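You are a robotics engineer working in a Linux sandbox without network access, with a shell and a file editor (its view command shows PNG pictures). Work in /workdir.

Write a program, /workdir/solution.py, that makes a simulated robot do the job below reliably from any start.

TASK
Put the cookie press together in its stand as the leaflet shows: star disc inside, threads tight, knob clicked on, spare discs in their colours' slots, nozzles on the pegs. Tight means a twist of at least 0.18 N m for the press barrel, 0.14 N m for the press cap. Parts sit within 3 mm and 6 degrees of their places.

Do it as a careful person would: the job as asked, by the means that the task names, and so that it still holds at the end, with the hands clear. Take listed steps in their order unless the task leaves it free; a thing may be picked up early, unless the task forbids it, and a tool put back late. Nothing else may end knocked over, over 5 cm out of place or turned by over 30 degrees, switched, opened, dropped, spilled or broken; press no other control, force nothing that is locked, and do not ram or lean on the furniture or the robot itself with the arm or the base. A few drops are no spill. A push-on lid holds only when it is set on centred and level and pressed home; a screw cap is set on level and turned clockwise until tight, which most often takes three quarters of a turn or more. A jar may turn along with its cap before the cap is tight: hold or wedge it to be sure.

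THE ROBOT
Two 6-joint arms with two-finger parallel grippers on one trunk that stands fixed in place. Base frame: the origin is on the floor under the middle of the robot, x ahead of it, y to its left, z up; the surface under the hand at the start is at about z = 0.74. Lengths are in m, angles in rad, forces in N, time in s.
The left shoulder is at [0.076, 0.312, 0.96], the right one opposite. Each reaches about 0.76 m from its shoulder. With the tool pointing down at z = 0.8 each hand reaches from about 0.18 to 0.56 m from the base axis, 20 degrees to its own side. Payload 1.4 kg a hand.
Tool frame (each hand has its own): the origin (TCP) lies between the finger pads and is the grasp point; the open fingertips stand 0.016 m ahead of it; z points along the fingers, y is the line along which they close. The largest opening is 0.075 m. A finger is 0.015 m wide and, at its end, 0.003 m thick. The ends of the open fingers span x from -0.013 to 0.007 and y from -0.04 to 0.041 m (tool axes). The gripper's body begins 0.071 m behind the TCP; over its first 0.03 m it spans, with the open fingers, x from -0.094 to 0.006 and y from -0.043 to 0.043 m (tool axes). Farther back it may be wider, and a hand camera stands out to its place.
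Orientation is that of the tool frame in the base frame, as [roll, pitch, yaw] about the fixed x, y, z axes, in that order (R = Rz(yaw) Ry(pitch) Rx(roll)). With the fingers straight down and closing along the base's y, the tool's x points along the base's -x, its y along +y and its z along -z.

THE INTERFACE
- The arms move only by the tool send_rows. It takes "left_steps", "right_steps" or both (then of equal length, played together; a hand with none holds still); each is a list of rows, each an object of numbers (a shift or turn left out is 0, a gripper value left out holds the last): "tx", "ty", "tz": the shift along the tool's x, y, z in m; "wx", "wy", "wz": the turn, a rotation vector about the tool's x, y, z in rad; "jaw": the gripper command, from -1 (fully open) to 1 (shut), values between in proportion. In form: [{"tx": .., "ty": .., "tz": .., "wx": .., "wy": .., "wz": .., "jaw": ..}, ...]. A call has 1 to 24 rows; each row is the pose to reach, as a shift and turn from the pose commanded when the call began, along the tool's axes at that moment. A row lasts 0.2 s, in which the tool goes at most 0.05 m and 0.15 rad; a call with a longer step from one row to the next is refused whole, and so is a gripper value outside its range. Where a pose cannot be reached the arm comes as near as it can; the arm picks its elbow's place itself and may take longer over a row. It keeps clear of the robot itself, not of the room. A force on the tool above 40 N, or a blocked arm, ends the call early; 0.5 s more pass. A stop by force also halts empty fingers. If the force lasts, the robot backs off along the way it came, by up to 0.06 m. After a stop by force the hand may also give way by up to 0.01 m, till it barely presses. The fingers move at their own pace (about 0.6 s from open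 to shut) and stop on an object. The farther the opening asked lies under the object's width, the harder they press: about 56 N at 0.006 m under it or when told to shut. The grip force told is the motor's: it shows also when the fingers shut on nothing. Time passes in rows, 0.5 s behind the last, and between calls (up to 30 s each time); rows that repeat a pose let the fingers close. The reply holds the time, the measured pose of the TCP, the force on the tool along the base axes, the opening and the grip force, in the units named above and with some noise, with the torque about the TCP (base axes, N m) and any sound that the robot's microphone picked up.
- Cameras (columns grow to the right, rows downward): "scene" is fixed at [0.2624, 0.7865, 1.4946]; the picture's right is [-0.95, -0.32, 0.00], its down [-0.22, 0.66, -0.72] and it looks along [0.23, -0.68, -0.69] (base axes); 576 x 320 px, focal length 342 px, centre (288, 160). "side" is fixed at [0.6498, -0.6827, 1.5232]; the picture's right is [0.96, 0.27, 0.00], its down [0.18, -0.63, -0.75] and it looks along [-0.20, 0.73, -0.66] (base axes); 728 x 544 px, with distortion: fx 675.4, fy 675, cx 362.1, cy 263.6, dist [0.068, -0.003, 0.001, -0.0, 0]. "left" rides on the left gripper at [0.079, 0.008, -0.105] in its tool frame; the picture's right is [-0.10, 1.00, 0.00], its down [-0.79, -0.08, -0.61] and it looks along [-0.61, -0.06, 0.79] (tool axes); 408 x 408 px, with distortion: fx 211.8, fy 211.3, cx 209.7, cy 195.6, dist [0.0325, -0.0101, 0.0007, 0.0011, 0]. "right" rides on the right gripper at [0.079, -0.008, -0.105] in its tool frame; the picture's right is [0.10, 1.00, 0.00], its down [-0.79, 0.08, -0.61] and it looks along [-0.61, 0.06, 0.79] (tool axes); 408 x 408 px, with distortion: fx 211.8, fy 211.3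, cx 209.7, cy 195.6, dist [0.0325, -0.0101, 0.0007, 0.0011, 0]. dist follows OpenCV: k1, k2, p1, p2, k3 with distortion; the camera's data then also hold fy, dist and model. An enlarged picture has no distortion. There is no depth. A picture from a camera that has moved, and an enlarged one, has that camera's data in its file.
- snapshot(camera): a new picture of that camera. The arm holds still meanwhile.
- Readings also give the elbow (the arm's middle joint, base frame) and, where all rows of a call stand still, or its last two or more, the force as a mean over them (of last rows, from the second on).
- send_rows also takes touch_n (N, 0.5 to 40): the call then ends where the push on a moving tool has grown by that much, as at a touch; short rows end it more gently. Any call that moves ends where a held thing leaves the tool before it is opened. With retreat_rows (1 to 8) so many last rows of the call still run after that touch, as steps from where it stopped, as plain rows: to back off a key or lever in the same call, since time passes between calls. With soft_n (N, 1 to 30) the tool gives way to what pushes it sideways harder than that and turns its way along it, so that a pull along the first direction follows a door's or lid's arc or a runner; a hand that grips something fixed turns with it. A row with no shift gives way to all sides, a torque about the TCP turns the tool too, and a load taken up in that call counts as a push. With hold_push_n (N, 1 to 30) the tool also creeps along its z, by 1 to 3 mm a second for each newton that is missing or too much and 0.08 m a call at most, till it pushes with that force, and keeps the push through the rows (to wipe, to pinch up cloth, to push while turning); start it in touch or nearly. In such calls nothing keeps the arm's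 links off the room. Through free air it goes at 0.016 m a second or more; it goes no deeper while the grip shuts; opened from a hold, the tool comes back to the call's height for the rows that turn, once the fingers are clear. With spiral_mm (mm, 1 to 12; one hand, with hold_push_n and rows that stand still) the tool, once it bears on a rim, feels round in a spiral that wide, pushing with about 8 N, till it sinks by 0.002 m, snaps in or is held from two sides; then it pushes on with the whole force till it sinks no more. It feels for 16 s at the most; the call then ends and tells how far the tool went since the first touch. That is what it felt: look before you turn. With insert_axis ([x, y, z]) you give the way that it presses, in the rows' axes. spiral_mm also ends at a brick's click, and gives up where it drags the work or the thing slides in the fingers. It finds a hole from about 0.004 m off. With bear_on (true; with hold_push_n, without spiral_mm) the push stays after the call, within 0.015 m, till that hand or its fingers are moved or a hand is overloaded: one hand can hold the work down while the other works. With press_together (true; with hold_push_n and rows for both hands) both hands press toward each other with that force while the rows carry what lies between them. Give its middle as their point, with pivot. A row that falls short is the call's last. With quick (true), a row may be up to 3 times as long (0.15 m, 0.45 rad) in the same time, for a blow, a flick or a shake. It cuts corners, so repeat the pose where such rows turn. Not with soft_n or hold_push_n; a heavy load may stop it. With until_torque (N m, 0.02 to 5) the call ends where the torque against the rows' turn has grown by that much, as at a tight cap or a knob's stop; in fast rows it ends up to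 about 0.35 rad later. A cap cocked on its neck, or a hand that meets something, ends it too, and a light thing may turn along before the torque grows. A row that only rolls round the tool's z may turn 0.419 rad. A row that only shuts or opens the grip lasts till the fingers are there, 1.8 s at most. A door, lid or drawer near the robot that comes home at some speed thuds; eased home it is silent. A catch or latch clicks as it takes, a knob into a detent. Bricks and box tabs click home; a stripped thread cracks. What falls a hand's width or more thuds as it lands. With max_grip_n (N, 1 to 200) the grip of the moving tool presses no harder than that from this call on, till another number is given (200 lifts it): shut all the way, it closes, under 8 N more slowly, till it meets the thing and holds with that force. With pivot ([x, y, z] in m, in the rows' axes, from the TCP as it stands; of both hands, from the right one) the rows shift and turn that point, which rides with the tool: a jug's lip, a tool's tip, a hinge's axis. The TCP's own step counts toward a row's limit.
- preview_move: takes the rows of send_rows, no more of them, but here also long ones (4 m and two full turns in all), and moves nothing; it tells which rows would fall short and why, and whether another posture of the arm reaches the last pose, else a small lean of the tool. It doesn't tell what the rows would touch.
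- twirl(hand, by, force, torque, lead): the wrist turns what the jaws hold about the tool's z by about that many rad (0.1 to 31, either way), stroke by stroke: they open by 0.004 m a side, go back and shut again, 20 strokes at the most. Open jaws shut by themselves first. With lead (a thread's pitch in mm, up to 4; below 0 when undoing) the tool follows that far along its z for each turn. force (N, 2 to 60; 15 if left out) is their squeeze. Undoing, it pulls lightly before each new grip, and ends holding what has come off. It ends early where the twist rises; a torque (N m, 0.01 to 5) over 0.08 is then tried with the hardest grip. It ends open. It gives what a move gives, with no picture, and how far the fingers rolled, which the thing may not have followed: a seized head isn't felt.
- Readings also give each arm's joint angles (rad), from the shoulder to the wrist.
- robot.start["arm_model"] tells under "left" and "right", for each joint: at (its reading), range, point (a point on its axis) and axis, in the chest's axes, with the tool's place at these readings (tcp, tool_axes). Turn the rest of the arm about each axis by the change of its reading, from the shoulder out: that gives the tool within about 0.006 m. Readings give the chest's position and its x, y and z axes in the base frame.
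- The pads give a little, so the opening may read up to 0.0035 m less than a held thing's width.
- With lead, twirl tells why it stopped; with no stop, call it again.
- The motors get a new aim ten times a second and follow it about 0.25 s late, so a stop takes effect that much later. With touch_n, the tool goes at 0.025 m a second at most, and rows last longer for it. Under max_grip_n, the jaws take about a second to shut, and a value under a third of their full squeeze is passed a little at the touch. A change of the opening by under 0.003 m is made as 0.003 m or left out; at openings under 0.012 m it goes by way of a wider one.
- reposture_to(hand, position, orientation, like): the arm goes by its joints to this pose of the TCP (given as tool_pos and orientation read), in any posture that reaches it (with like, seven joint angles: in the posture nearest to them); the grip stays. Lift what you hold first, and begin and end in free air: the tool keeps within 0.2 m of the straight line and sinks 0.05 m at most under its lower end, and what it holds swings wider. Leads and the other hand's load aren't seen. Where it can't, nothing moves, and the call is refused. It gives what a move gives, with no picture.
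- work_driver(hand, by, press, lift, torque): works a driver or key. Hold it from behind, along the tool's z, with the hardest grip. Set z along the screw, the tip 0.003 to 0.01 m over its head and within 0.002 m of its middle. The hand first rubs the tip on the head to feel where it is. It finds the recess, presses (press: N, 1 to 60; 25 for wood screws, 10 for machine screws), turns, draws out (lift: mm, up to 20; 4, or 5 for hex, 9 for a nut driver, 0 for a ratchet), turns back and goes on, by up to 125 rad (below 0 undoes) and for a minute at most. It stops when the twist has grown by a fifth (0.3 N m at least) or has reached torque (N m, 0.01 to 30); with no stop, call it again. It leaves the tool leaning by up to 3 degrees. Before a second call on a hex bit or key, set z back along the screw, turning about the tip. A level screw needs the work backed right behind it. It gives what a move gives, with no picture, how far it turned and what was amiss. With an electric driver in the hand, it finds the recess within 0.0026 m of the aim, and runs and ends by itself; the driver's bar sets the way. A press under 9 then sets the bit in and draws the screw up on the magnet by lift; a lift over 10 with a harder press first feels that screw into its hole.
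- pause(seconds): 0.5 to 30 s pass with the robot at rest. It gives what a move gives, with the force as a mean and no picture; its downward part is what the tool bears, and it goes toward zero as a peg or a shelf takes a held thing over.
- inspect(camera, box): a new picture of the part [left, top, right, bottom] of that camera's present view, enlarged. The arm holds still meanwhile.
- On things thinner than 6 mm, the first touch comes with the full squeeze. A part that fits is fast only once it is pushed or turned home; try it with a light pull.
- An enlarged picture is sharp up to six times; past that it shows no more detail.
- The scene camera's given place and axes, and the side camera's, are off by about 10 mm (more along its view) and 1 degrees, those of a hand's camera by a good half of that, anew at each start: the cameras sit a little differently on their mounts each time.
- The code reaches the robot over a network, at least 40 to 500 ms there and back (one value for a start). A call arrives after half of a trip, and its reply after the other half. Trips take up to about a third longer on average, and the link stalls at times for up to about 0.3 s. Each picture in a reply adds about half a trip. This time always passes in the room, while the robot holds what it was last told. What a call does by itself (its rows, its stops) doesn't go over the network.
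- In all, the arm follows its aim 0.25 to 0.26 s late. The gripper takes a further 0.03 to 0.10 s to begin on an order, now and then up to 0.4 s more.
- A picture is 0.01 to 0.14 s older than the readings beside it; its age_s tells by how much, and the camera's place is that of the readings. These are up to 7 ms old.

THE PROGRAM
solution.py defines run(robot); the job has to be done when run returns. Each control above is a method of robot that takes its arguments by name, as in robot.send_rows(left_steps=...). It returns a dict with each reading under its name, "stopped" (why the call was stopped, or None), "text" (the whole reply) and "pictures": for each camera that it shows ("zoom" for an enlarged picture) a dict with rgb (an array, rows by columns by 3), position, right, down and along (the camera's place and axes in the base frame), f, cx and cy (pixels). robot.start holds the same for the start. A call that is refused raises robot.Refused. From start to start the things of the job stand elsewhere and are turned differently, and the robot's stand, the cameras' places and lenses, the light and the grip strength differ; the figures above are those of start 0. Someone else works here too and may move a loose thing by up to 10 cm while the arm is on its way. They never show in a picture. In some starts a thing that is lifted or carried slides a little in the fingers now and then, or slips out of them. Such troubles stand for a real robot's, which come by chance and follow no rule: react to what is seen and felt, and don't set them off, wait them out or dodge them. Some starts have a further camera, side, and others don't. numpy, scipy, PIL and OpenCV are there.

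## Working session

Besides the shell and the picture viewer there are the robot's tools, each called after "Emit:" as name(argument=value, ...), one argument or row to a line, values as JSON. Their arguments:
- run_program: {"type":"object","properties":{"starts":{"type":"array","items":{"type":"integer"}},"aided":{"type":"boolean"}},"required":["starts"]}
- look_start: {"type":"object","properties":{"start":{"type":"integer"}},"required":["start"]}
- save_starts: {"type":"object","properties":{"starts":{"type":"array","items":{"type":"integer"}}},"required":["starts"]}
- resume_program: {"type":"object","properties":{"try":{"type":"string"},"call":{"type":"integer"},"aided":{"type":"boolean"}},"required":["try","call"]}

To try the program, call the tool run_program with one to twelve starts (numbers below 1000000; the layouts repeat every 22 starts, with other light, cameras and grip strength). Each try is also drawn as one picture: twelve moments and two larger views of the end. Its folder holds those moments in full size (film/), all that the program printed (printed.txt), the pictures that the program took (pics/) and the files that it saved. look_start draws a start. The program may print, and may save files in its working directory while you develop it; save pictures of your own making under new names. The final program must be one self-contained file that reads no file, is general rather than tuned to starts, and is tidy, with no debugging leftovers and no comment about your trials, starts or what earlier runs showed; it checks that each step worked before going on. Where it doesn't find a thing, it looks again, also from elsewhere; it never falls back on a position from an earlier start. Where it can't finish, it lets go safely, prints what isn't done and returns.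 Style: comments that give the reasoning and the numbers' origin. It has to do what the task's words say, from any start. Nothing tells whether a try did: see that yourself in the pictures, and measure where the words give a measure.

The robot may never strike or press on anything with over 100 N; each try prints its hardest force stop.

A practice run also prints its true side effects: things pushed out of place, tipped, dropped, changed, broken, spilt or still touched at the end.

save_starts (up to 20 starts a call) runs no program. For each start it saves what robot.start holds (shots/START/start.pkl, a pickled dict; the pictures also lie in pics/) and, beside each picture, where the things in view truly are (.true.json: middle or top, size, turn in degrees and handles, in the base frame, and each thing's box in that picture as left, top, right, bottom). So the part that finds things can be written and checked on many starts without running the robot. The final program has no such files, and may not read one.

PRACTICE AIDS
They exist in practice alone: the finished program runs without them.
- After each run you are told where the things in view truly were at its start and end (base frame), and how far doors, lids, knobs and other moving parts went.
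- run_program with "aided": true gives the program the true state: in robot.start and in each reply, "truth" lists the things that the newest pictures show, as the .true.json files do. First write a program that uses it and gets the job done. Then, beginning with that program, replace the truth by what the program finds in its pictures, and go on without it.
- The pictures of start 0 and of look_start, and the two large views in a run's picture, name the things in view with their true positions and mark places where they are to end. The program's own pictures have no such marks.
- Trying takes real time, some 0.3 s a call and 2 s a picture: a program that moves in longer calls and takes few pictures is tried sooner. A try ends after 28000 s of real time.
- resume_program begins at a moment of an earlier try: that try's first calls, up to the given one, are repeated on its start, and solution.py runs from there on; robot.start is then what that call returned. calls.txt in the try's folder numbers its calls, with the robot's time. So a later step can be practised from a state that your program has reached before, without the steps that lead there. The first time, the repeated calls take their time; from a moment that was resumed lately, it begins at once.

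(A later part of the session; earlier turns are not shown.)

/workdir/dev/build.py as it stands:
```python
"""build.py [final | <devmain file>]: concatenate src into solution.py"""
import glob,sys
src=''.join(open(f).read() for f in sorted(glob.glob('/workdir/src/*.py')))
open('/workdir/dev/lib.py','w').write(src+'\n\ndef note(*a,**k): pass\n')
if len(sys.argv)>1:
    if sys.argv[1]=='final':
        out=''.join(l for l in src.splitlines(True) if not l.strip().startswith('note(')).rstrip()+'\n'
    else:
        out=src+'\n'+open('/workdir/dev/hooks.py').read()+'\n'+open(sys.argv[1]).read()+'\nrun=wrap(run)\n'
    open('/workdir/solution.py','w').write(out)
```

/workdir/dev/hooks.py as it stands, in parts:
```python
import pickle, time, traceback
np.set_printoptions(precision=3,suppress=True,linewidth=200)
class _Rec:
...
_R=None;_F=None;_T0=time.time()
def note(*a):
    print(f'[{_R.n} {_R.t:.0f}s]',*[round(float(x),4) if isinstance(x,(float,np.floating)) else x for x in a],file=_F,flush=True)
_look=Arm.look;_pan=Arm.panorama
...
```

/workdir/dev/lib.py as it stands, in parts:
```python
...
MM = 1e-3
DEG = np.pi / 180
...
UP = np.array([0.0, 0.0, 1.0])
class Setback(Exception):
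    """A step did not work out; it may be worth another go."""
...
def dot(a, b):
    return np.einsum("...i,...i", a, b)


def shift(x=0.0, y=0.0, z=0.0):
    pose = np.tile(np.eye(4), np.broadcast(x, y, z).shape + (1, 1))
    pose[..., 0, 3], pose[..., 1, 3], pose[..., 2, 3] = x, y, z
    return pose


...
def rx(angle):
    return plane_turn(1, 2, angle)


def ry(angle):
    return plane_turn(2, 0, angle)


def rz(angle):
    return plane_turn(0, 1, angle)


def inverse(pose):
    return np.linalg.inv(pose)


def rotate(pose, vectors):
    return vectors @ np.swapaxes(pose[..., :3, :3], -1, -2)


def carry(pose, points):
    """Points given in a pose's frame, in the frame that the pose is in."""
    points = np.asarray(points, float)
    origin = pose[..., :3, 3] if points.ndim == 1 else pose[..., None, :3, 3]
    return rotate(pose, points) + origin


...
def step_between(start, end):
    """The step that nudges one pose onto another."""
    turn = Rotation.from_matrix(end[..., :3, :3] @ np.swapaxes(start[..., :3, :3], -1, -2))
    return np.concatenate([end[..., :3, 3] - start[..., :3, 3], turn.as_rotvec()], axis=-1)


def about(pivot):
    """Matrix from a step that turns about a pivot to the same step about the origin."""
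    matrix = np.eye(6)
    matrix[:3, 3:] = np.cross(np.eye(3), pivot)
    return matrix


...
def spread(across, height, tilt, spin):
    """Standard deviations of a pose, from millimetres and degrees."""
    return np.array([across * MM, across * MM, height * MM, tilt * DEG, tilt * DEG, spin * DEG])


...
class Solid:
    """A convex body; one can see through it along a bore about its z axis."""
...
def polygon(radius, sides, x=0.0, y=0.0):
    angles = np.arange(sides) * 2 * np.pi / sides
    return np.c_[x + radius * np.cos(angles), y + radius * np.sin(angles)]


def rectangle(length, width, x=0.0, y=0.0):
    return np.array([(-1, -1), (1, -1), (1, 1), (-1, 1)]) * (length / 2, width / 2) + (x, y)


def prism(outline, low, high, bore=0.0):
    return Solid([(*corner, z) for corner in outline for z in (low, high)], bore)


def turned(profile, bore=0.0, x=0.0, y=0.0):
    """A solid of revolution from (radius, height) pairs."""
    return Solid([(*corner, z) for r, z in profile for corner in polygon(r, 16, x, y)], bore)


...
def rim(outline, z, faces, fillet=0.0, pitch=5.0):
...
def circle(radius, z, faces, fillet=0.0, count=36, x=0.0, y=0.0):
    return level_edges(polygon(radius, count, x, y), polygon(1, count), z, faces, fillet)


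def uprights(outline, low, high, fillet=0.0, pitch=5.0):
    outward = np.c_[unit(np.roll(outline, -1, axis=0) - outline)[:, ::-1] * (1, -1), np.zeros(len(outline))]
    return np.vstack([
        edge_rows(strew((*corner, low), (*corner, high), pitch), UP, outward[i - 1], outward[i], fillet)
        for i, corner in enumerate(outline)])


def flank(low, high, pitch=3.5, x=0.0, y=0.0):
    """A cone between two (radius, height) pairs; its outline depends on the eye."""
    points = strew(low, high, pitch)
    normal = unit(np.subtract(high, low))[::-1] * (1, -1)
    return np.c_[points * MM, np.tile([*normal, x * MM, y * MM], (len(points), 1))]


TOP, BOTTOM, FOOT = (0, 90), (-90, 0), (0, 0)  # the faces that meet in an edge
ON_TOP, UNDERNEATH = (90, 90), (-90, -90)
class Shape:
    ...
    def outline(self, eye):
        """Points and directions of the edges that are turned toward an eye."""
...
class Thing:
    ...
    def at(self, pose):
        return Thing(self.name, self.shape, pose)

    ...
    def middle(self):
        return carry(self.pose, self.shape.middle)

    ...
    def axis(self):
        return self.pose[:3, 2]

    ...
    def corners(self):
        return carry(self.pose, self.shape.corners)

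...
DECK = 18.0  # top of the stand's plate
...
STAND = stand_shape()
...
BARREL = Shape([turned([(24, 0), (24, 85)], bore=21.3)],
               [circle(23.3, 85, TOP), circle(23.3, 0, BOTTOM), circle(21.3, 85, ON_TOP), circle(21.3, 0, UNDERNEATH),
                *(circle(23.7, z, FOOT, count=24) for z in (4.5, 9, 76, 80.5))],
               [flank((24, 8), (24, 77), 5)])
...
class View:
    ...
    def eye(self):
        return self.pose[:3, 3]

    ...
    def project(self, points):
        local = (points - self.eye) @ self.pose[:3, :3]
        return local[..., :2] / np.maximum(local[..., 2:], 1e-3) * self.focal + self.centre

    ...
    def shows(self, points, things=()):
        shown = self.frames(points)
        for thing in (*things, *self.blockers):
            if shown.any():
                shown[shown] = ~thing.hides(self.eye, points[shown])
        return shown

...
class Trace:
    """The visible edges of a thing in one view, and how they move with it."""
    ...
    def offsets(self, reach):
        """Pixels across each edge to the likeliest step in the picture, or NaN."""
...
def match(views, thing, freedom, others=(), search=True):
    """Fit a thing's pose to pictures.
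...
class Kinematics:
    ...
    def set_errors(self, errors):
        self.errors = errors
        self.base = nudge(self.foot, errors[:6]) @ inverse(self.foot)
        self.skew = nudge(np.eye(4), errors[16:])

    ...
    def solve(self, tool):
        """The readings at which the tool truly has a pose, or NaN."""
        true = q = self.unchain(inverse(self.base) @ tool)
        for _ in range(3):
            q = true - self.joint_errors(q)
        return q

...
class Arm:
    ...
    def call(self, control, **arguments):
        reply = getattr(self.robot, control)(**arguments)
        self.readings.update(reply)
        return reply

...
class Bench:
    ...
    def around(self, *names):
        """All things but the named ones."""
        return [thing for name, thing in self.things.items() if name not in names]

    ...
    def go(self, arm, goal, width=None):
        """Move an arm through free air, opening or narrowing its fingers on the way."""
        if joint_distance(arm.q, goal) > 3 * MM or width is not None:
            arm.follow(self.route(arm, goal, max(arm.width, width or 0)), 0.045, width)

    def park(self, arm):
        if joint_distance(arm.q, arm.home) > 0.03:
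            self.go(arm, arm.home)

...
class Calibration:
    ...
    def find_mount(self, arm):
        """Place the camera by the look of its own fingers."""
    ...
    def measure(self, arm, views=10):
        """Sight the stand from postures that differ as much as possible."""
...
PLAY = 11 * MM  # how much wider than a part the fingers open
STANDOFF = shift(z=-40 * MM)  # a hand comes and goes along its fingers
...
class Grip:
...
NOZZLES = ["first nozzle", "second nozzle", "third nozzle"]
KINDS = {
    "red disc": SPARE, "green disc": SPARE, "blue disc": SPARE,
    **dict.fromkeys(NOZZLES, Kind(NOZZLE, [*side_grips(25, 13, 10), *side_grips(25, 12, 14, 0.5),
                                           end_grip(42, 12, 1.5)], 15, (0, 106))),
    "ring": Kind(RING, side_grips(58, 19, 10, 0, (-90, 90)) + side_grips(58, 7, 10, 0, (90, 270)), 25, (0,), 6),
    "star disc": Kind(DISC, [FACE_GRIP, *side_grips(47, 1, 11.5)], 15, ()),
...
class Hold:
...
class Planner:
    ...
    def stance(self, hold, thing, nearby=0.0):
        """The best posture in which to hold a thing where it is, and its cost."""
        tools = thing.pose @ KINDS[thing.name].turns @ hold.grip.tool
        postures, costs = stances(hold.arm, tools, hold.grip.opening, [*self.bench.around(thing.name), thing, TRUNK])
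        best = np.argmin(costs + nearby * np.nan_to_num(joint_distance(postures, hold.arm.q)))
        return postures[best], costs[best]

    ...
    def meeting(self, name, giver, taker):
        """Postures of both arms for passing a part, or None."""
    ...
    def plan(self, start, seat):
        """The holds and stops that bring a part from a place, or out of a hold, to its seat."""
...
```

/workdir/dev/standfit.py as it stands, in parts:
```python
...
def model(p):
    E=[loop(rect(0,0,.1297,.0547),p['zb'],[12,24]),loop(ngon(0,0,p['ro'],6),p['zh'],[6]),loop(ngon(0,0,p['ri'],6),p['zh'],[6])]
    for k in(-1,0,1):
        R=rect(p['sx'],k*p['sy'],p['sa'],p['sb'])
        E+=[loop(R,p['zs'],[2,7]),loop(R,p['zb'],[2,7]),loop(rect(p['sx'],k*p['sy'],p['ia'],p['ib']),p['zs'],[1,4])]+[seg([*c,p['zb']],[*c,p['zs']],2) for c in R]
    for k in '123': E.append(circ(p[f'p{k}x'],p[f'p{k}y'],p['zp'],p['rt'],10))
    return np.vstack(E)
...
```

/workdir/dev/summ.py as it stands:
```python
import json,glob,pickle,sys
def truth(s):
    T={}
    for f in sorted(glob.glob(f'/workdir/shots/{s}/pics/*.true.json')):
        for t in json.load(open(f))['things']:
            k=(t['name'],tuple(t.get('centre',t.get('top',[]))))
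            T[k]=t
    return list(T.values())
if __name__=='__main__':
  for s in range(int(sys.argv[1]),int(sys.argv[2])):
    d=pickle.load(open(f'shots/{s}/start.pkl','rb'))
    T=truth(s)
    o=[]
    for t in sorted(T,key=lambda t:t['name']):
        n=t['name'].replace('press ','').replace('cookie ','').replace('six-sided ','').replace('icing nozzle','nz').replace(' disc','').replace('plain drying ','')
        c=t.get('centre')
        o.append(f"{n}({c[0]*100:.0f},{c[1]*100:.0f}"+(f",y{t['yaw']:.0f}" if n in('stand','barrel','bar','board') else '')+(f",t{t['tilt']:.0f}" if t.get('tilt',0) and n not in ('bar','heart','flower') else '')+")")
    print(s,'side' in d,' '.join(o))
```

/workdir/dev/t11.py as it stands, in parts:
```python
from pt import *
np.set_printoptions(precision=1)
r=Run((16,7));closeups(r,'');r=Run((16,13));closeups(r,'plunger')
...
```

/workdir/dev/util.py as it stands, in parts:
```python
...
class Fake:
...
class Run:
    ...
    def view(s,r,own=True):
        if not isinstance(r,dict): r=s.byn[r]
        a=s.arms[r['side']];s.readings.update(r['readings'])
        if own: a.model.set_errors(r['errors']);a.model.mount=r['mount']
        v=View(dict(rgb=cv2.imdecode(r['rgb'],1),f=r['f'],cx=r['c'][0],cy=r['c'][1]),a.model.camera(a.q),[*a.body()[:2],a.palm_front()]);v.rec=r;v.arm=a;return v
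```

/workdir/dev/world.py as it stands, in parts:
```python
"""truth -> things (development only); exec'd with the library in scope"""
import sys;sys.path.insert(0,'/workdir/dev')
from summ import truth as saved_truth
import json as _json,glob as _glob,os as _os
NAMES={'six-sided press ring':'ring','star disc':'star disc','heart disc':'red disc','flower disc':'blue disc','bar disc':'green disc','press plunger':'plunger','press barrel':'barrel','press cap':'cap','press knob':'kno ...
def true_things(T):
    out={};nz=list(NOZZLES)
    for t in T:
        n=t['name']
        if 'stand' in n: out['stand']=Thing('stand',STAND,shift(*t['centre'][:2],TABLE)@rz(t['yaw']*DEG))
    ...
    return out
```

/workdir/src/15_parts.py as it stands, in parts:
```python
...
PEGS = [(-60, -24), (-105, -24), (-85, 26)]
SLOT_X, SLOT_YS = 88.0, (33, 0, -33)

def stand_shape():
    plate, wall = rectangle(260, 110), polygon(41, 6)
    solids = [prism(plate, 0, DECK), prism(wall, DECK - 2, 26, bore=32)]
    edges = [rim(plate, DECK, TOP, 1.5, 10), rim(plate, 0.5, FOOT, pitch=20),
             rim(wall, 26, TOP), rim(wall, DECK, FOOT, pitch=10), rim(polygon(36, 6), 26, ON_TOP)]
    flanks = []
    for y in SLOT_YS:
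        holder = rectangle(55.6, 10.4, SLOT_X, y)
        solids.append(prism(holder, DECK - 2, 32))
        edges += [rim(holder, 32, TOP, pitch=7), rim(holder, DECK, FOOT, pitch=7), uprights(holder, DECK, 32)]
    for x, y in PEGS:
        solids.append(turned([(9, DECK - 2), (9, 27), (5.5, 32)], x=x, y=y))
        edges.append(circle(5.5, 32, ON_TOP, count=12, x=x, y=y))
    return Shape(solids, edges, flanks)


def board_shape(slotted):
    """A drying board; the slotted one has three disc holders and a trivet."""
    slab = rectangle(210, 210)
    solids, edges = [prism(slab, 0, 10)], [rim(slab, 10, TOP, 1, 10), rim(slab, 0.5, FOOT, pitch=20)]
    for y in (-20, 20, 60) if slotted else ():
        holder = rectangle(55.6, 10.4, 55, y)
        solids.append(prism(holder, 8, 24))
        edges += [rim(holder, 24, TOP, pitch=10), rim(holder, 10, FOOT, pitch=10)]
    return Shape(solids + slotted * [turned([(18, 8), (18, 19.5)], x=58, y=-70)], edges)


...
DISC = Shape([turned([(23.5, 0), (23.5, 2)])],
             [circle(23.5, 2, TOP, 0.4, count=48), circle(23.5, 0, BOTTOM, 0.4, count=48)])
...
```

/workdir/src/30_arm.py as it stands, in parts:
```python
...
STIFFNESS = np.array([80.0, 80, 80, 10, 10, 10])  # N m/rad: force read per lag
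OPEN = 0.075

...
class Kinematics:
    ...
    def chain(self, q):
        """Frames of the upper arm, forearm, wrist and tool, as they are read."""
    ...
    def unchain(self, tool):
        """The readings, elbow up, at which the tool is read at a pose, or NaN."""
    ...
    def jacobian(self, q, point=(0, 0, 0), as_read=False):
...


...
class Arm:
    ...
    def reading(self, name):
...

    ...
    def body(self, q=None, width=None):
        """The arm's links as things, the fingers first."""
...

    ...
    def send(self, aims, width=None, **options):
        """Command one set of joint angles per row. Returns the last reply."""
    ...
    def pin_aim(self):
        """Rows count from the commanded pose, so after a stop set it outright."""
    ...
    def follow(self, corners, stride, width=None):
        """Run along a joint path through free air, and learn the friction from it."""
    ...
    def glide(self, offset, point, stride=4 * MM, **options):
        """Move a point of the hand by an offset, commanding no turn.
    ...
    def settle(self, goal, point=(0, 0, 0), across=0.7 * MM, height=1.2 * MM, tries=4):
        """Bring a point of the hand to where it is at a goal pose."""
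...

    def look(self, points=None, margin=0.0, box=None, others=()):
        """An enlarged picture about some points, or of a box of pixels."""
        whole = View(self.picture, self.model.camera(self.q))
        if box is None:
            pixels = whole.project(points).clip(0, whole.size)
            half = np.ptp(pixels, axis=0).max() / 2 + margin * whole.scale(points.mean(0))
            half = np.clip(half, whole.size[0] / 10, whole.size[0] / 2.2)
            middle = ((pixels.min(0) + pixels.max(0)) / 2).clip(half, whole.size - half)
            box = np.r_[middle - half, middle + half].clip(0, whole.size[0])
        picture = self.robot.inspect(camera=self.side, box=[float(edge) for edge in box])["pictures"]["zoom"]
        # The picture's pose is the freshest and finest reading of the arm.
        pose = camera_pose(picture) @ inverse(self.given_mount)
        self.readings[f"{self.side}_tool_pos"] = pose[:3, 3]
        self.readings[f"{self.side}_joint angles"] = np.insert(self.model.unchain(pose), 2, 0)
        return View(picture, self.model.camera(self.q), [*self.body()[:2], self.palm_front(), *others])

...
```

View /workdir/dev/m.png

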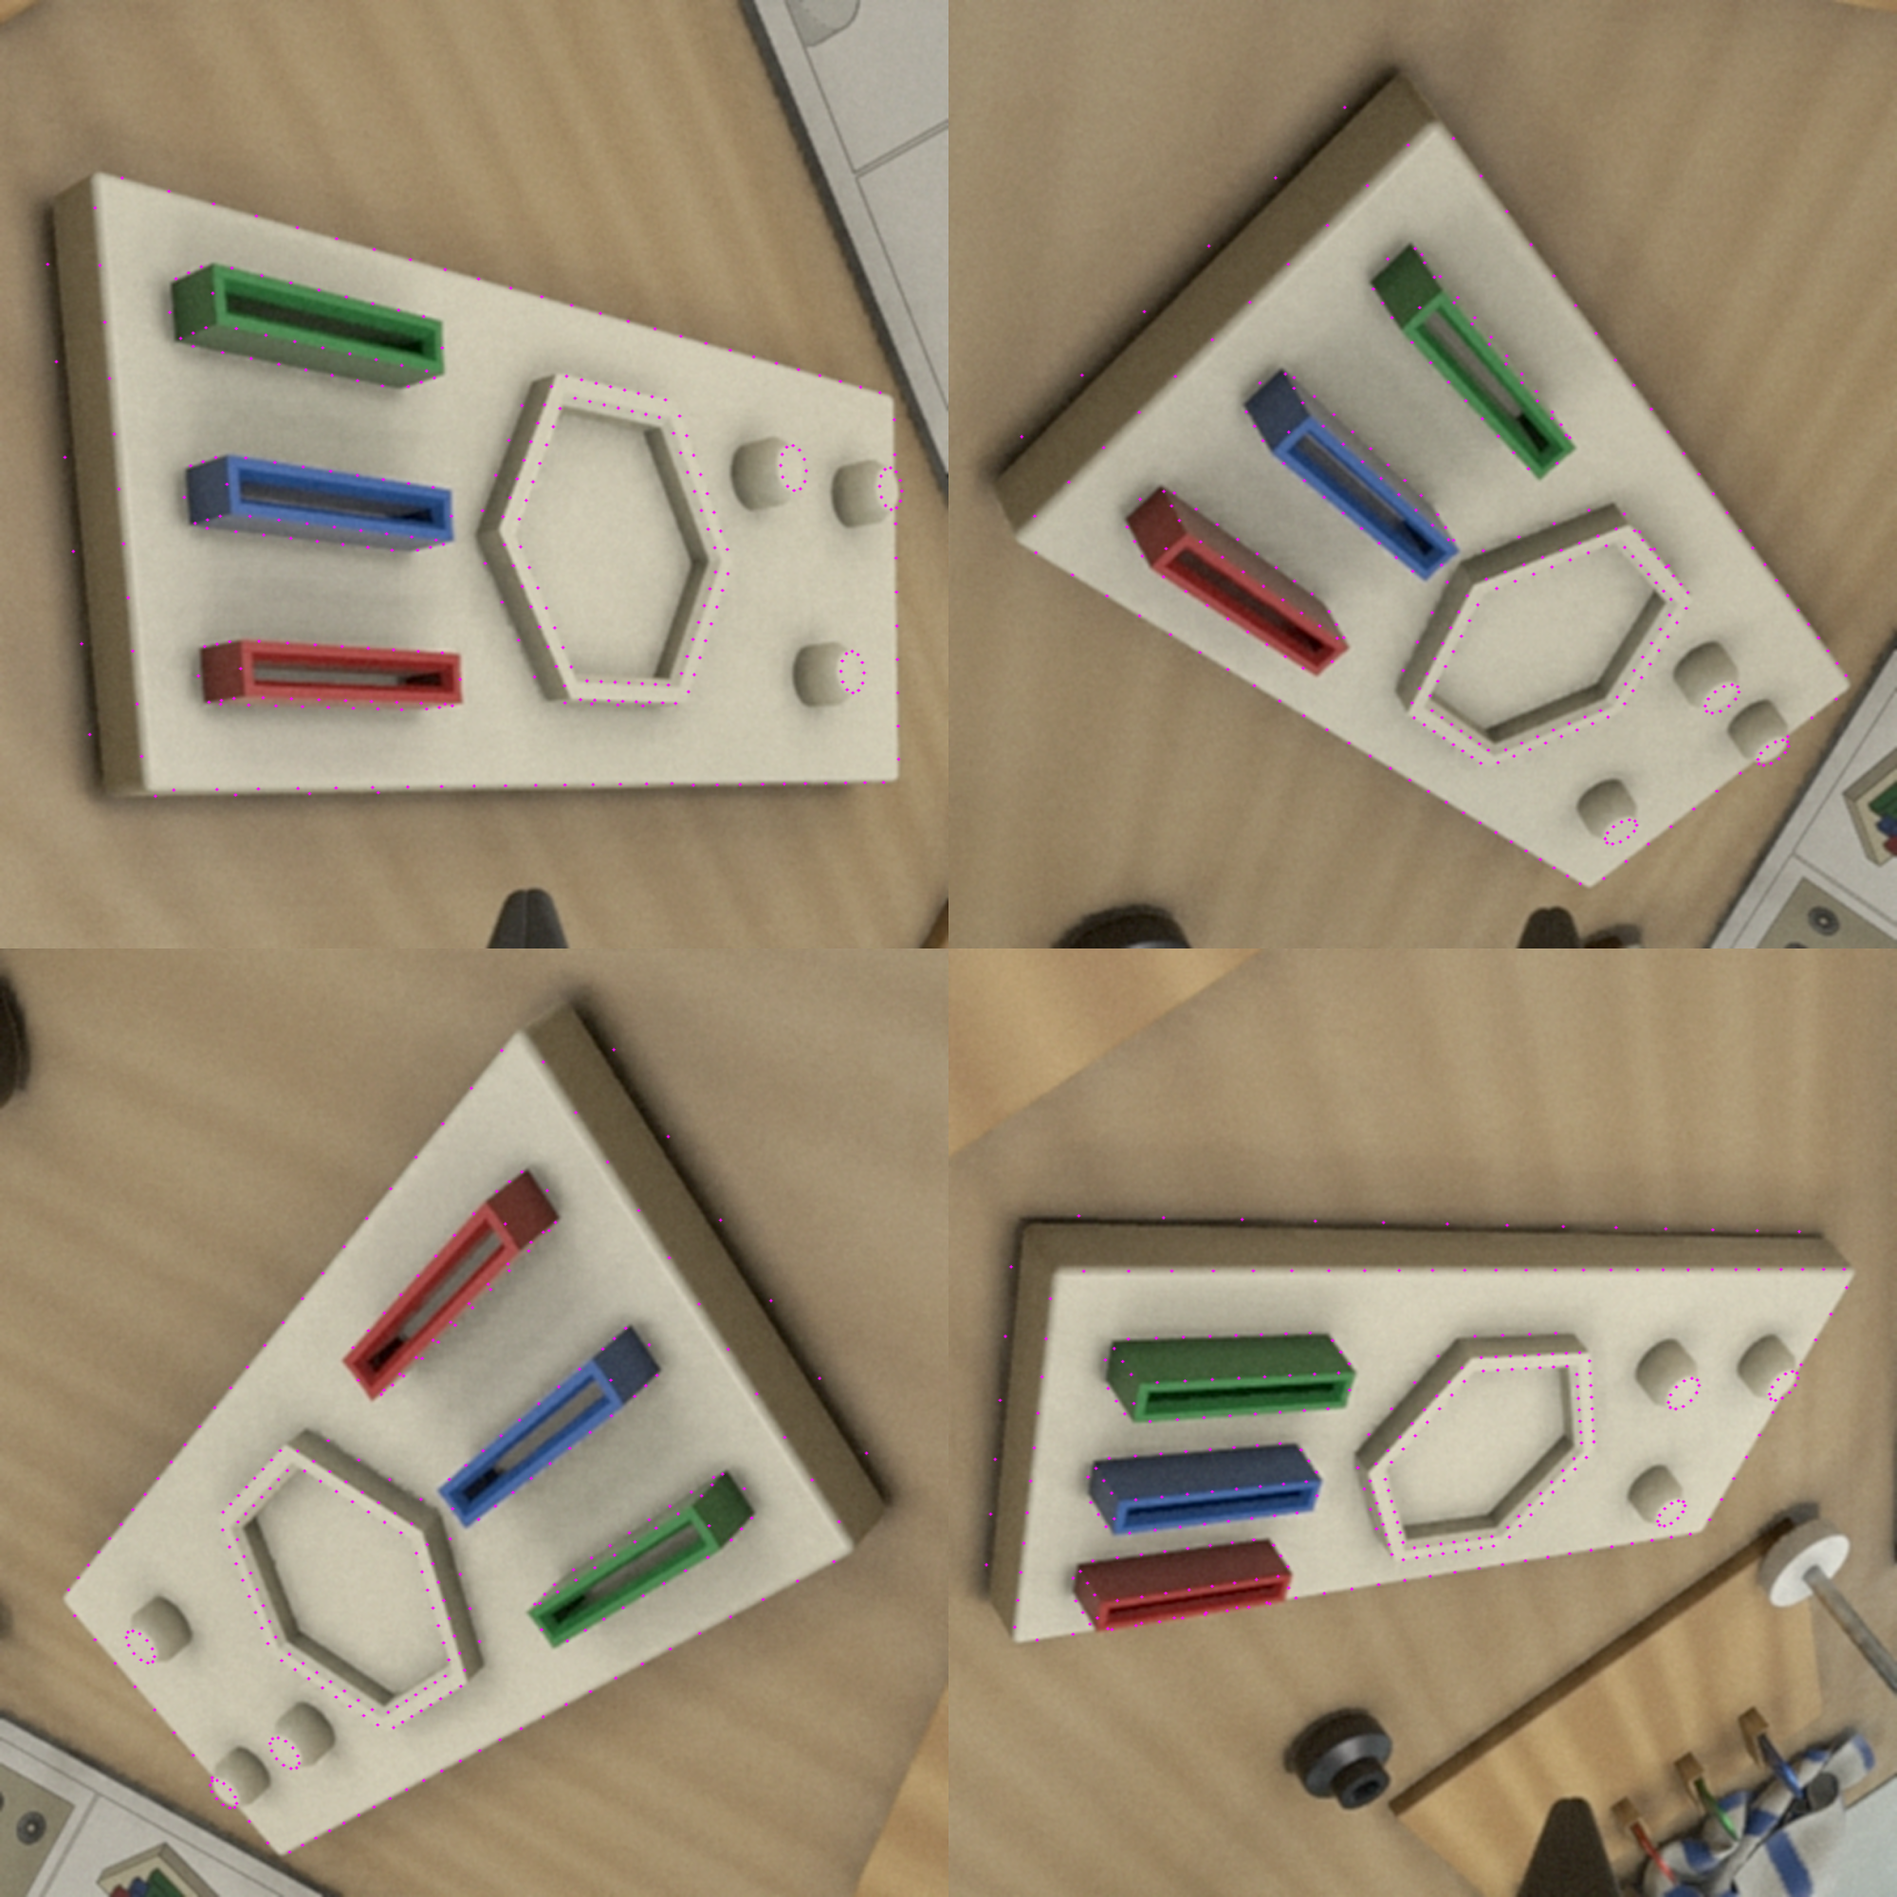

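```bash
cd /workdir/dev && cat >> pt.py <<'E'
def bundle(make,P,data,rounds=4,freedom=spread(3,3,1,1),prior=2.):
    """data: list of [view, pose, others]"""
    keys=list(P);P0=dict(P)
    for it in range(rounds):
        S=make(**P);Ss=[make(**{**P,k:P[k]+.002}) for k in keys];N=np.eye(len(keys))/prior**2;g=np.array([P0[k]-P[k] for k in keys])/prior**2;sc=[]
        for d in data:
            v,pose,others=d;m=match([v],Thing('x',S,pose),freedom,others,search=it==0);d[1]=pose=m.thing.pose;sc.append(m.score)
            if m.count<10: continue
            e=carry(inverse(pose),v.eye);p=S.outline(e)[0];ps=[s.outline(e)[0] for s in Ss]
            if any(len(x)!=len(p) for x in ps): continue
            t=Trace(v,m.thing,others);sh=v.shows(carry(pose,p),[m.thing,*others]);b=np.hypot(.6,.25e-3*t.scale)
            A=np.stack([dot(v.project(carry(pose,x[sh]))-t.pixels,t.across)/.002 for x in ps],1)/b;B=np.einsum('ni,nij->nj',t.across,t.rates)*freedom/b
            o=t.offsets((4 if it<2 else 2.5)*max(1,b))/b;f=np.isfinite(o);A,B,o=A[f],B[f],o[f];w=.25/(1+(o/(3 if it<2 else 1.5))**2)**2
            Bi=np.linalg.inv(B.T*w@B+np.eye(6));C=A.T*w@B;N+=A.T*w@A-C@Bi@C.T;g+=A.T@(w*o)-C@Bi@(B.T@(w*o))
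        st=np.linalg.solve(N,g);P={k:P[k]+s for k,s in zip(keys,st)};print(it,round(np.mean(sc),3),end=' ')
    print({k:f'{P[k]:.2f}~{s:.2f}' for k,s in zip(keys,np.sqrt(np.diag(np.linalg.inv(N))))});return P
E
cat > t12.py <<'E'
from pt import *
def make(fil,fz,fin,R,Rz,Rf,Ri,Rif,hx,hl,hw,hy,hz,hf,il,iw,pr,pz,pb,ps,p1x,p1y,p2x,p2y,p3x,p3y,wf):
    plate, wall = rectangle(260, 110), polygon(R, 6)
    solids = [prism(plate, 0, DECK), prism(wall, DECK - 2, Rz, bore=33)]
    edges = [rim(plate, DECK, TOP, fil, 10.1), rim(rectangle(260-2*fin,110-2*fin), fz, FOOT, pitch=21),
             rim(wall, Rz, TOP), rim(polygon(Rf,6), wf, FOOT, pitch=10), rim(polygon(Ri, 6), Rz, (180,90)),rim(polygon(Rif, 6), wf, (180,180))]
    flanks = []
    for y in (hy,0,-hy):
        holder = rectangle(hl, hw, hx, y)
        solids.append(prism(holder, DECK - 2, hz))
        edges += [rim(holder, hz, TOP, pitch=6), rim(holder, hf, FOOT, pitch=6), uprights(holder, DECK, 32),rim(rectangle(il,iw,hx,y),hz,ON_TOP,pitch=7)]
    for x, y in ((p1x,p1y),(p2x,p2y),(p3x,p3y)):
        solids.append(turned([(pb, DECK - 2), (pb, ps), (pr, pz)], x=x, y=y))
        edges+=[circle(pr, pz, (25,90), count=12, x=x, y=y),circle(pb, DECK, FOOT, count=14, x=x, y=y)];flanks+=[flank((pb,DECK),(pb,ps),3,x,y),flank((pb,ps),(pr,pz),3,x,y)]
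    return Shape(solids, edges, flanks)
P=dict(fil=1.2,fz=1.5,fin=0,R=40.5,Rz=25.5,Rf=40.5,Ri=35.5,Rif=34.5,hx=88,hl=55.6,hw=10.4,hy=33,hz=32,hf=18,il=51,iw=6,pr=5.5,pz=31,pb=8.8,ps=24,p1x=-60,p1y=-24,p2x=-105,p2y=-24,p3x=-85,p3y=26,wf=18)
data=[]
for k in [10,(16,3),(16,5),(16,7),(16,13)]:
    r=Run(k);V=[r.view(rec) for rec in r.views if rec['tag']=='cal'];data+=[[v,r.extra['stand'],[]] for v in V[15:]]
    for v in V[4:11]:
        m=match([v],Thing('s',STAND,r.extra['stand']),spread(12,4,1,2));data.append([v,m.thing.pose,[]])
P=bundle(make,P,data,6)
E
python3 t12.py
```

```text
0 0.748 1 0.829 2 0.85 3 0.852 4 0.854 5 0.855 {'fil': '1.19~0.13', 'fz': '-0.39~0.38', 'fin': '0.81~0.26', 'R': '41.08~0.03', 'Rz': '26.50~0.05', 'Rf': '41.18~0.08', 'Ri': '36.50~0.03', 'Rif': '34.14~0.07', 'hx': '87.88~0.04', 'hl': '55.05~0.05', 'hw': '10.21~0.03', 'hy': '32.93~0.02', 'hz': '32.38~0.06', 'hf': '18.91~0.07', 'il': '50.92~0.12', 'iw': '6.05~0.05', 'pr': '5.46~0.02', 'pz': '30.96~0.06', 'pb': '8.30~0.02', 'ps': '27.74~0.42', 'p1x': '-59.96~0.05', 'p1y': '-23.96~0.05', 'p2x': '-104.93~0.06', 'p2y': '-23.97~0.05', 'p3x': '-84.92~0.05', 'p3y': '25.95~0.05', 'wf': '18.82~0.09'}
```

```bash
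cd /workdir && python3 - <<'E'
p='src/15_parts.py';s=open(p).read()
a=s.index('def stand_shape');b=s.index('def board_shape')
s=s[:a]+'''def stand_shape():
    plate, wall = rectangle(260, 110), polygon(41.1, 6)
    solids = [prism(plate, 0, DECK), prism(wall, DECK - 2, 26, bore=33)]
    # An edge in a shaded corner shows half a millimetre up the wall.
    edges = [rim(plate, DECK - 0.4, TOP, 1.2, 10), rim(rectangle(259, 109), -0.4, FOOT, pitch=20),
             rim(wall, 26, TOP), rim(wall, DECK + 0.5, FOOT, pitch=10),
             rim(polygon(36.5, 6), 26, (180, 90)), rim(polygon(34.2, 6), DECK + 0.5, (180, 180), pitch=10)]
    flanks = []
    for y in SLOT_YS:
        holder = rectangle(55.1, 10.2, SLOT_X, y)
        solids.append(prism(holder, DECK - 2, 32))
        edges += [rim(holder, 32, TOP, pitch=6), rim(holder, DECK + 0.5, FOOT, pitch=6), uprights(holder, DECK, 32)]
    for x, y in PEGS:
        profile = [(8.3, DECK), (8.3, 27.3), (5.5, 30.5)]
        solids.append(turned(profile, x=x, y=y))
        edges += [circle(5.5, 30.5, (40, 90), count=12, x=x, y=y), circle(8.3, DECK, FOOT, count=14, x=x, y=y)]
        flanks += [flank(low, high, 3, x, y) for low, high in zip(profile, profile[1:])]
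    return Shape(solids, edges, flanks)


'''+s[b:]
s=s.replace('rectangle(55.6, 10.4, 55, y)','rectangle(55.1, 10.2, 55, y)')
open(p,'w').write(s)
p='src/30_arm.py';s=open(p).read()
s=s.replace('''    def look(self, points''','''    def strain(self, q, push, point):
        """How far ahead to aim the joints, which are springs, to press a point down."""
        return self.model.jacobian(q, point)[2] * -push / STIFFNESS

    def relax(self):
        """Aim where the arm is, so that it does not spring when the fingers open."""
        self.aim_known = False
        self.pin_aim()

    def grip(self, squeeze):
        self.send([self.aim], 0.0, max_grip_n=squeeze)
        self.send([self.aim] * 2)

    def release(self, opening):
        self.send([self.aim], opening, max_grip_n=200)
        self.held = None

    def look(self, points''')
open(p,'w').write(s)
E
cat > src/70_hands.py <<'E'
# --------------------------------------------------------------------------
# Handling: taking, passing, lowering, screwing and pressing.
# --------------------------------------------------------------------------

class Hands:
    def __init__(self, bench, planner):
        self.bench, self.planner = bench, planner

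    def spot(self, arm, thing, freedom, margin=12 * MM, points=None):
        """Look at a thing from where the arm is, and fit its pose."""
        other = self.bench.other(arm)
        view = arm.look(thing.corners if points is None else points, margin, others=other.body())
        loads = [hand.load for hand in (arm, other) if hand.held and hand.held.name != thing.name]
        found = match([view], thing, freedom, [*self.bench.around(thing.name), *loads])
        note("spot", thing.name, found.score, found.count, step_between(thing.pose, found.thing.pose) / spread(1, 1, 1, 1), thing=found.thing)
        return found

    def check_load(self, arm):
        """See how the part sits in the fingers; it can slide and pivot between the pads."""
        load = arm.load
        wobble = 4 if load.shape is DISC and arm.width > 0.02 else 1  # a disc held by its rim
        freedom = np.kron(np.eye(2), arm.tool[:3, :3]) * np.r_[3 * MM, 0.5 * MM, 3 * MM, np.radians([wobble, 6, wobble])]
        found = self.spot(arm, load, about(carry(arm.tool, (0, 0, 8 * MM)) - load.middle) @ freedom, 8 * MM)
        if found.score < 0.35:
            raise Setback(f"the {load.name} is not in the hand as it should be")
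        arm.held = load.at(inverse(arm.tool) @ found.thing.pose)

    def close_on(self, hold, thing, tool):
        """Come up to a part, see where it is, and shut the fingers on it."""
        arm, grip = hold.arm, hold.grip
        self.bench.go(arm, arm.model.solve(tool @ STANDOFF), grip.opening)
        for stage, doubt in ((shift(z=-25 * MM), spread(5, 2.5, 2, 5)), (np.eye(4), spread(1.5, 1.5, 1, 1))):
            found = self.spot(arm, thing, doubt)
            if found.score < 0.35:
                raise Setback(f"the {thing.name} is not where it was")
            thing, tool = found.thing, found.thing.pose @ inverse(thing.pose) @ tool
            if np.linalg.norm(step_between(arm.tool, tool)[3:]) > 2.5 * DEG:
                arm.follow(np.array([arm.q, arm.model.solve(tool @ STANDOFF)]), 0.015)
            arm.settle(tool @ stage, PADS, *((1.2 * MM, 1.2 * MM) if stage[2, 3] == 0 else (2.5 * MM, 4 * MM)))
        arm.grip(KINDS[thing.name].squeeze)
        note("gripped", arm.width, grip.width, arm.reading("gripper_force"))
        if not -4.5 * MM < arm.width - grip.width < 2.5 * MM:
            arm.release(grip.opening)
            raise Setback(f"the fingers missed the {thing.name}")
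        arm.held = thing.at(inverse(tool) @ thing.pose)

    def take(self, hold, thing):
        arm = hold.arm
        self.bench.park(self.bench.other(arm))
        self.close_on(hold, thing, arm.model.tool(self.planner.stance(hold, thing)[0]))
        del self.bench.things[thing.name]
        arm.glide(0.03 * UP, PADS)
        self.check_load(arm)

    def let_go(self, arm):
        """Open the fingers a little and draw them back."""
        arm.release(min(arm.width + PLAY, OPEN))
        arm.glide(rotate(arm.tool, STANDOFF[:3, 3]), PADS, 8 * MM)

    def pass_over(self, giver, taker):
        postures = self.planner.meeting(giver.arm.held.name, giver, taker)
        self.bench.go(giver.arm, postures[0])
        grip = inverse(giver.arm.model.tool(postures[0]) @ giver.arm.held.pose) @ taker.arm.model.tool(postures[1])
        self.check_load(giver.arm)
        self.close_on(taker, giver.arm.load, giver.arm.load.pose @ grip)
        self.let_go(giver.arm)
        self.bench.park(giver.arm)
        self.check_load(taker.arm)

    def locate(self, arm, goal, guides):
        """Where a seat is as this camera sees it: by the stand, then by the parts that it meets."""
        correction = np.eye(4)
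        for name in guides:
            thing = self.bench.things[name]
            if name == "stand":
                found = self.spot(arm, thing, about(goal.middle - thing.middle) * spread(2.5, 2, 0.4, 0.6), 0.07, goal.middle[None])
            else:
                found = self.spot(arm, thing.at(correction @ thing.pose), spread(0.7, 1, 0.4, 0.7), 5 * MM)
            if found.score > 0.4:
                correction = found.thing.pose @ inverse(thing.pose)
        return goal.at(correction @ goal.pose)

    def line_up(self, arm, target, entry, guides):
        """Hold the part just over where it goes in. Returns its goal and its leading point."""
        self.bench.park(self.bench.other(arm))
        posture, _ = self.planner.stance(Hold(arm, Grip(inverse(arm.held.pose), arm.width)), target)
        goal = target = target.at(arm.model.tool(posture) @ arm.held.pose)
        for _ in range(3):
            self.bench.go(arm, arm.model.solve(shift(z=entry + 0.018) @ goal.pose @ inverse(arm.held.pose)))
            self.check_load(arm)
            goal = self.locate(arm, target, guides)
            note("askew", step_between(arm.load.pose, goal.pose) / spread(1, 1, 1, 1))
            if np.linalg.norm(step_between(arm.load.pose, goal.pose)[3:]) < 1.6 * DEG:
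                break
        tool = goal.pose @ inverse(arm.held.pose)
        point = carry(inverse(tool), (*goal.middle[:2], goal.corners[:, 2].min()))
        arm.settle(shift(z=entry + 4 * MM) @ tool, point, 0.9 * MM, 3 * MM, 6)
        return tool, point

    def lower(self, arm, tool, point, within=1.5 * MM):
        """Lower the part till it bears; where it catches on a rim, feel round for the way in."""
        def left():
            return (carry(arm.tool, point) - carry(tool, point))[2]

        arm.glide(-(left() + 8 * MM) * UP, point, 3 * MM)
        note("lowered", (carry(arm.tool, point) - carry(tool, point)) / MM, arm.reading("wrist_force"))
        for radius in (5 * MM, 9 * MM):
            if left() < within:
                return
            angles = np.arange(1, 25) * np.pi / 3.5
            sway = np.c_[np.cos(angles), np.sin(angles)] * radius * np.sin(np.linspace(0.2, np.pi, 24))[:, None]
            arm.send(arm.model.unchain(shift(*sway.T, -4 * MM) @ arm.model.chain(arm.aim)[-1]))
            note("wiggled", (carry(arm.tool, point) - carry(tool, point)) / MM, arm.reading("wrist_force"))
        if left() > within:
            raise Setback(f"the {arm.held.name} does not go in")

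    def set_down(self, arm, target):
        self.lower(arm, *self.line_up(arm, target, 5 * MM, ()), 6 * MM)
        self.bench.things[target.name] = arm.load
        self.let_go(arm)


E
sed -i 's/^OPEN = 0.075/OPEN = 0.075\nPADS = np.array([0, 0, 10 * MM])  # where the fingers touch a part, in the tool'"'"'s frame/' src/30_arm.py
cat > src/80_job.py <<'E'
# --------------------------------------------------------------------------
# The job.
# --------------------------------------------------------------------------

@dataclass
class Seat:
    pose: np.ndarray  # in the stand's frame
    entry: float  # how far above its seat a part is clear of what it goes into
    guides: tuple = ("stand",)


SEATS = {
    **{f"{colour} disc": Seat(shift(SLOT_X * MM, y * MM, (DECK + 23.5) * MM) @ rx(np.pi / 2) @ shift(z=-MM), 14 * MM)
       for colour, y in zip(("red", "green", "blue"), (33, -33, 0))},
    **{name: Seat(shift(x * MM, y * MM, DECK * MM), 13 * MM) for name, (x, y) in zip(NOZZLES, PEGS)},
    "ring": Seat(shift(z=DECK * MM), 8 * MM),
    "star disc": Seat(shift(z=21.5 * MM), 17 * MM, ("stand", "ring")),
    "barrel": Seat(shift(z=23.5 * MM), 15 * MM, ("stand", "ring")),
    "plunger": Seat(shift(z=23.5 * MM), 85 * MM, ("stand", "barrel")),
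    "cap": Seat(shift(z=94 * MM), 42 * MM, ("stand", "barrel", "plunger")),
    "knob": Seat(shift(z=122 * MM), 14 * MM, ("stand", "cap", "plunger")),
}
E
python3 - <<'E'
p='/workdir/dev/hooks.py';s=open(p).read()
s=s.replace("def note(*a):\n","def note(*a,thing=None):\n    if thing is not None: _R.views[-1].setdefault('things',[]).append((thing.name,thing.pose.copy()))\n").replace('precision=3','precision=1').replace("else x for x in a]","else ' '.join(str(x).split()) if isinstance(x,np.ndarray) else x for x in a]")
open(p,'w').write(s)
E
cat > dev/t12.py <<'E'
from pt import *
exec(open('world.py').read())
def show(n):
    if isinstance(n,Hold):
        g=n.grip;return f"{n.arm.side[0].upper()}{g.width*1000:.0f}/{180-np.degrees(np.arctan2(g.tool[0,2],g.tool[2,2]))%360:.0f}"
    return f"({n.middle[0]:.2f},{n.middle[1]:.2f},t{np.degrees(np.arccos(n.axis[2].clip(-1,1))):.0f})"
if __name__=='__main__':
  for s in map(int,sys.argv[1:]):
    b=Bench(Fake(pickle.load(open(f'../shots/{s}/start.pkl','rb'))));b.things=true_things(truth(s));p=Planner(b);o=[];t0=time.time()
    for name,seat in SEATS.items():
        goal=b.things[name].at(b.things['stand'].pose@seat.pose)
        path,cost=p.plan(b.things[name],goal.at(shift(z=.025)@goal.pose) if name=='star disc' else goal)
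        o.append(f"{name[:3]} {cost:.1f} "+'>'.join(map(show,path[:-1])));b.things[name]=goal
    print(s,f'{time.time()-t0:.0f}s',' | '.join(o))
E
cd dev; python3 t12.py 2 0 6 7
```

```text
2 4s red 0.1 R2/180 | gre 0.1 R2/180 | blu 0.1 R2/180 | fir 0.0 L25/15 | sec 0.0 L25/30 | thi 0.0 L25/45 | rin 0.0 L58/15 | sta 0.1 R47/-7 | bar 1.4 L48/135>R48/30 | plu 0.0 R9/68 | cap 0.1 L58/-7 | kno 0.0 R38/38
0 3s red 0.1 R2/180 | gre 0.1 R2/180 | blu 1.7 R47/-60>L2/180 | fir 0.0 L25/15 | sec 0.0 L25/15 | thi 0.0 L25/38 | rin 0.1 L58/8 | sta 0.4 R47/38 | bar 0.1 L48/52 | plu 0.0 R9/68 | cap 0.3 L58/22 | kno 0.0 R38/45
6 4s red 0.1 L2/180 | gre 1.9 R47/-75>L2/180 | blu 1.9 R47/-75>L2/180 | fir 0.0 L25/38 | sec 0.2 L25/30 | thi 0.1 L25/22 | rin 0.1 L58/15 | sta 0.5 L47/52 | bar 2.8 L48/-75>R48/68 | plu 3.2 R9/-60>(0.30,-0.22,t0)>L9/68 | cap 0.2 L58/22 | kno 0.0 L38/38
7 19s red 0.9 R47/-67 | gre 1.5 R47/-52 | blu 1.3 R47/-60 | fir inf  | sec 0.1 L25/38 | thi 0.0 L25/45 | rin 0.1 L58/8 | sta 0.4 R47/38 | bar 0.3 L48/75 | plu 0.0 R9/68 | cap 0.2 L58/15 | kno 1.7 R38/-165>L38/30
```

```bash
cd /workdir && cat >> src/80_job.py <<'E'


class Job:
    def __init__(self, robot):
        self.bench = Bench(robot)
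        self.calibration = Calibration(self.bench)
        self.planner = Planner(self.bench)
        self.hands = Hands(self.bench, self.planner)

    def seat(self, name):
        return Thing(name, KINDS[name].shape, self.bench.things["stand"].pose @ SEATS[name].pose)

    def bring(self, target):
        """Get a part into a hand in which it can go to its target. Returns that arm."""
        for _ in range(8):
            arm = next((arm for arm in self.bench.arms if arm.held), None)
            start = Hold(arm, Grip(inverse(arm.held.pose), arm.width)) if arm else self.bench.things[target.name]
            steps, cost = self.planner.plan(start, target)
            note("plan", target.name, cost, *map(show, steps))
            if not steps:
                break
            if steps[0] is target:
                return arm
            if not arm:
                self.hands.take(steps[0], start)
            elif isinstance(steps[0], Hold):
                self.hands.pass_over(start, steps[0])
            else:
                self.hands.set_down(arm, steps[0])
        raise Setback(f"no way to get the {target.name} to its place")
E
cat >> dev/world.py <<'E'
def show(n):
    if isinstance(n,Hold):
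        g=n.grip;return f"{n.arm.side[0].upper()}{g.width*1000:.0f}/{180-np.degrees(np.arctan2(g.tool[0,2],g.tool[2,2]))%360:.0f}"
    return f"({n.middle[0]:.2f},{n.middle[1]:.2f},t{np.degrees(np.arccos(n.axis[2].clip(-1,1))):.0f})"
def layout(robot):
    st=[t for t in robot.start['truth'] if 'stand' in t['name']][0]
    for s in range(22):
        T=saved_truth(s);u=[t for t in T if 'stand' in t['name']][0]
        if np.allclose(u['centre'],st['centre'],atol=.002): return T
E
cat >> dev/hooks.py <<'E'
exec(open('/workdir/dev/world.py').read())
EXTRA={}
def _shapes(): return {k:v for k,v in globals().items() if isinstance(v,Shape)}
def checkpoint(job,label):
    b=job.bench;b.arms[0].call('pause',seconds=.5);S={id(v):k for k,v in _shapes().items()}
    enc=lambda t:(t.name,S.get(id(t.shape)) or [s.corners for s in t.shape.solids],t.pose.copy())
    EXTRA.setdefault('cp',{})[_R.n]=dict(label=label,things=[enc(t) for t in b.things.values()],readings={k:v for k,v in b.arms[0].readings.items() if k!='pictures'},done=list(getattr(job,'done',[])),
        arms=[dict(errors=a.model.errors.copy(),mount=a.model.mount,held=a.held and enc(a.held),sight=list(job.calibration.sightings[a]),d={k:np.copy(getattr(a,k)) for k in('aim','band','band_weight','lag')},known=a.aim_known) for a in b.arms])
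    note('CHECKPOINT',label)
def restore(robot,folder,n):
    L=pickle.load(open(f'/workdir/runs/{folder}/log.pkl','rb'));c=L['extra']['cp'][n];robot.start=L['extra'].get('start',L['start']);EXTRA['start']=robot.start;job=Job(robot);b=job.bench;robot.n=n
    dec=lambda e:Thing(e[0],_shapes()[e[1]] if isinstance(e[1],str) else Shape([Solid(c/MM) for c in e[1]]),e[2])
    b.things.clear();b.things.update({e[0]:dec(e) for e in c['things']});b.arms[0].readings.update(c['readings']);job.done=c['done']
    for a,s in zip(b.arms,c['arms']):
        a.model.set_errors(s['errors']);a.model.mount=s['mount'];a.held=s['held'] and dec(s['held']);job.calibration.sightings[a]=s['sight'];a.__dict__.update(s['d']);a.aim_known=s['known']
    return job
E
sed -i 's/^def show(n):/def _show(n):/' dev/t12.py
cat > dev/m2.py <<'E'
def run(robot):
    global TAG
    T=layout(robot);job=Job(robot);b=job.bench;c=job.calibration;h=job.hands;W=true_things(T);b.things['stand']=W['stand'].at(W['stand'].pose)
    for a in b.arms:
        c.find_mount(a);a.send([a.aim],0.);c.measure(a);b.park(a)
    M=b.things['stand'].pose@inverse(W['stand'].pose);b.things={n:t.at(M@t.pose) for n,t in W.items()}
    t=b.things['barrel'];t.pose=shift(*t.middle)@rz(np.arctan2(.943,-.334))@ry(np.pi/2)@shift(*-BARREL.middle)
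    for name,seat in SEATS.items():
        checkpoint(job,name);TAG=name
        target=job.seat(name);entry=seat.entry
        if name=='star disc': target=target.at(shift(z=.025)@target.pose);entry=-.004
        arm=job.bring(target)
        tool,point=h.line_up(arm,target,entry,seat.guides)
        if name!='star disc': h.lower(arm,tool,point,.012 if name=='barrel' else .0015);h.check_load(arm);arm.relax()
        if name=='barrel': checkpoint(job,'screw');return
        h.let_go(arm);b.things[name]=job.seat(name)
        h.spot(arm,h.locate(arm,job.seat(name),('stand',)),spread(2,2,3,3))
E
python3 dev/build.py dev/m2.py
```

```text
(no output)
```

Emit:
run_program(
  starts=[2],
  aided=true,
)

```text
start 2: the program ran to its end; ended at 263 s after 160 calls; force stops 0; side effects: none; picture: runs/017_start2/film.png
truly, at the start (base frame, m): cookie press stand middle [0.438, 0.05, 0.756], turned 15.0 degrees; six-sided press ring middle [0.473, 0.301, 0.76], turned 95.0 degrees; star disc middle [0.451, -0.26, 0.761], turned 102.0 degrees; heart disc middle [0.501, -0.264, 0.773], turned 82.0 degrees; flower disc middle [0.58, -0.275, 0.773], turned 82.0 degrees; bar disc middle [0.541, -0.269, 0.773], turned 82.0 degrees; press plunger middle [0.624, -0.146, 0.806], turned 73.0 degrees; icing nozzle middle [0.48, 0.369, 0.771], turned -22.0 degrees; icing nozzle middle [0.58, 0.34, 0.771], turned 65.0 degrees; icing nozzle middle [0.525, 0.404, 0.771], turned 83.0 degrees; press barrel middle [0.622, 0.409, 0.774], turned 163.0 degrees; press cap middle [0.583, 0.272, 0.758], turned -86.0 degrees; press knob middle [0.614, -0.302, 0.763], turned 90.0 degrees; plain drying board middle [0.537, 0.352, 0.745], turned -97.0 degrees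; striped tea towel middle [0.57, -0.43, 0.763], its own corners [[0.57, -0.462, 0.741], [0.68, -0.37, 0.749], [0.567, -0.375, 0.779], [0.414, -0.519, 0.741]], 21% lying open; slotted drying board middle [0.528, -0.212, 0.752], turned -98.0 degrees
truly, at the end (base frame, m): cookie press stand middle [0.438, 0.05, 0.756], turned 15.0 degrees; six-sided press ring middle [0.473, 0.301, 0.76], turned 95.0 degrees; star disc middle [0.45, -0.259, 0.761], turned 102.0 degrees; heart disc middle [0.508, 0.144, 0.751], turned -5.0 degrees; flower disc middle [0.525, 0.074, 0.782], turned 15.0 degrees; bar disc middle [0.534, 0.042, 0.781], turned 14.0 degrees; press plunger middle [0.623, -0.147, 0.806], turned 73.0 degrees; icing nozzle middle [0.387, 0.01, 0.779], turned -14.0 degrees; icing nozzle middle [0.58, 0.34, 0.771], turned 65.0 degrees; icing nozzle middle [0.525, 0.404, 0.771], turned 83.0 degrees; press barrel middle [0.622, 0.409, 0.774], turned -160.0 degrees; press cap middle [0.583, 0.272, 0.758], turned -86.0 degrees; press knob middle [0.612, -0.303, 0.763], turned 90.0 degrees; slotted drying board middle [0.527, -0.212, 0.752], turned -98.0 degrees; striped tea towel middle [0.57, -0.43, 0.763], its own corners [[0.57, -0.462, 0.741], [0.68, -0.37, 0.749], [0.567, -0.375, 0.779], [0.414, -0.519, 0.741]], 21% lying open; plain drying board middle [0.537, 0.352, 0.745], turned -97.0 degrees
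 ~~~~~~~~~~~~~^^^^^^^^^^^^^^^^^^^^^^^^^^^^^^^^^^^^^^^^^^^^^^^^^^^^^^^^^^^^^^^^^^
  File "solution.py", line 1360, in close_on
    self.bench.go(arm, arm.model.solve(tool @ STANDOFF), grip.opening)
    ~~~~~~~~~~~~~^^^^^^^^^^^^^^^^^^^^^^^^^^^^^^^^^^^^^^^^^^^^^^^^^^^^^
  File "solution.py", line 1054, in go
    arm.follow(self.route(arm, goal, max(arm.width, width or 0)), 0.045, width)
               ~~~~~~~~~~^^^^^^^^^^^^^^^^^^^^^^^^^^^^^^^^^^^^^^^
  File "solution.py", line 1049, in route
    raise Setback(f"no free way for the {arm.side} arm")
<run_path>.Setback: no free way for the left arm
```

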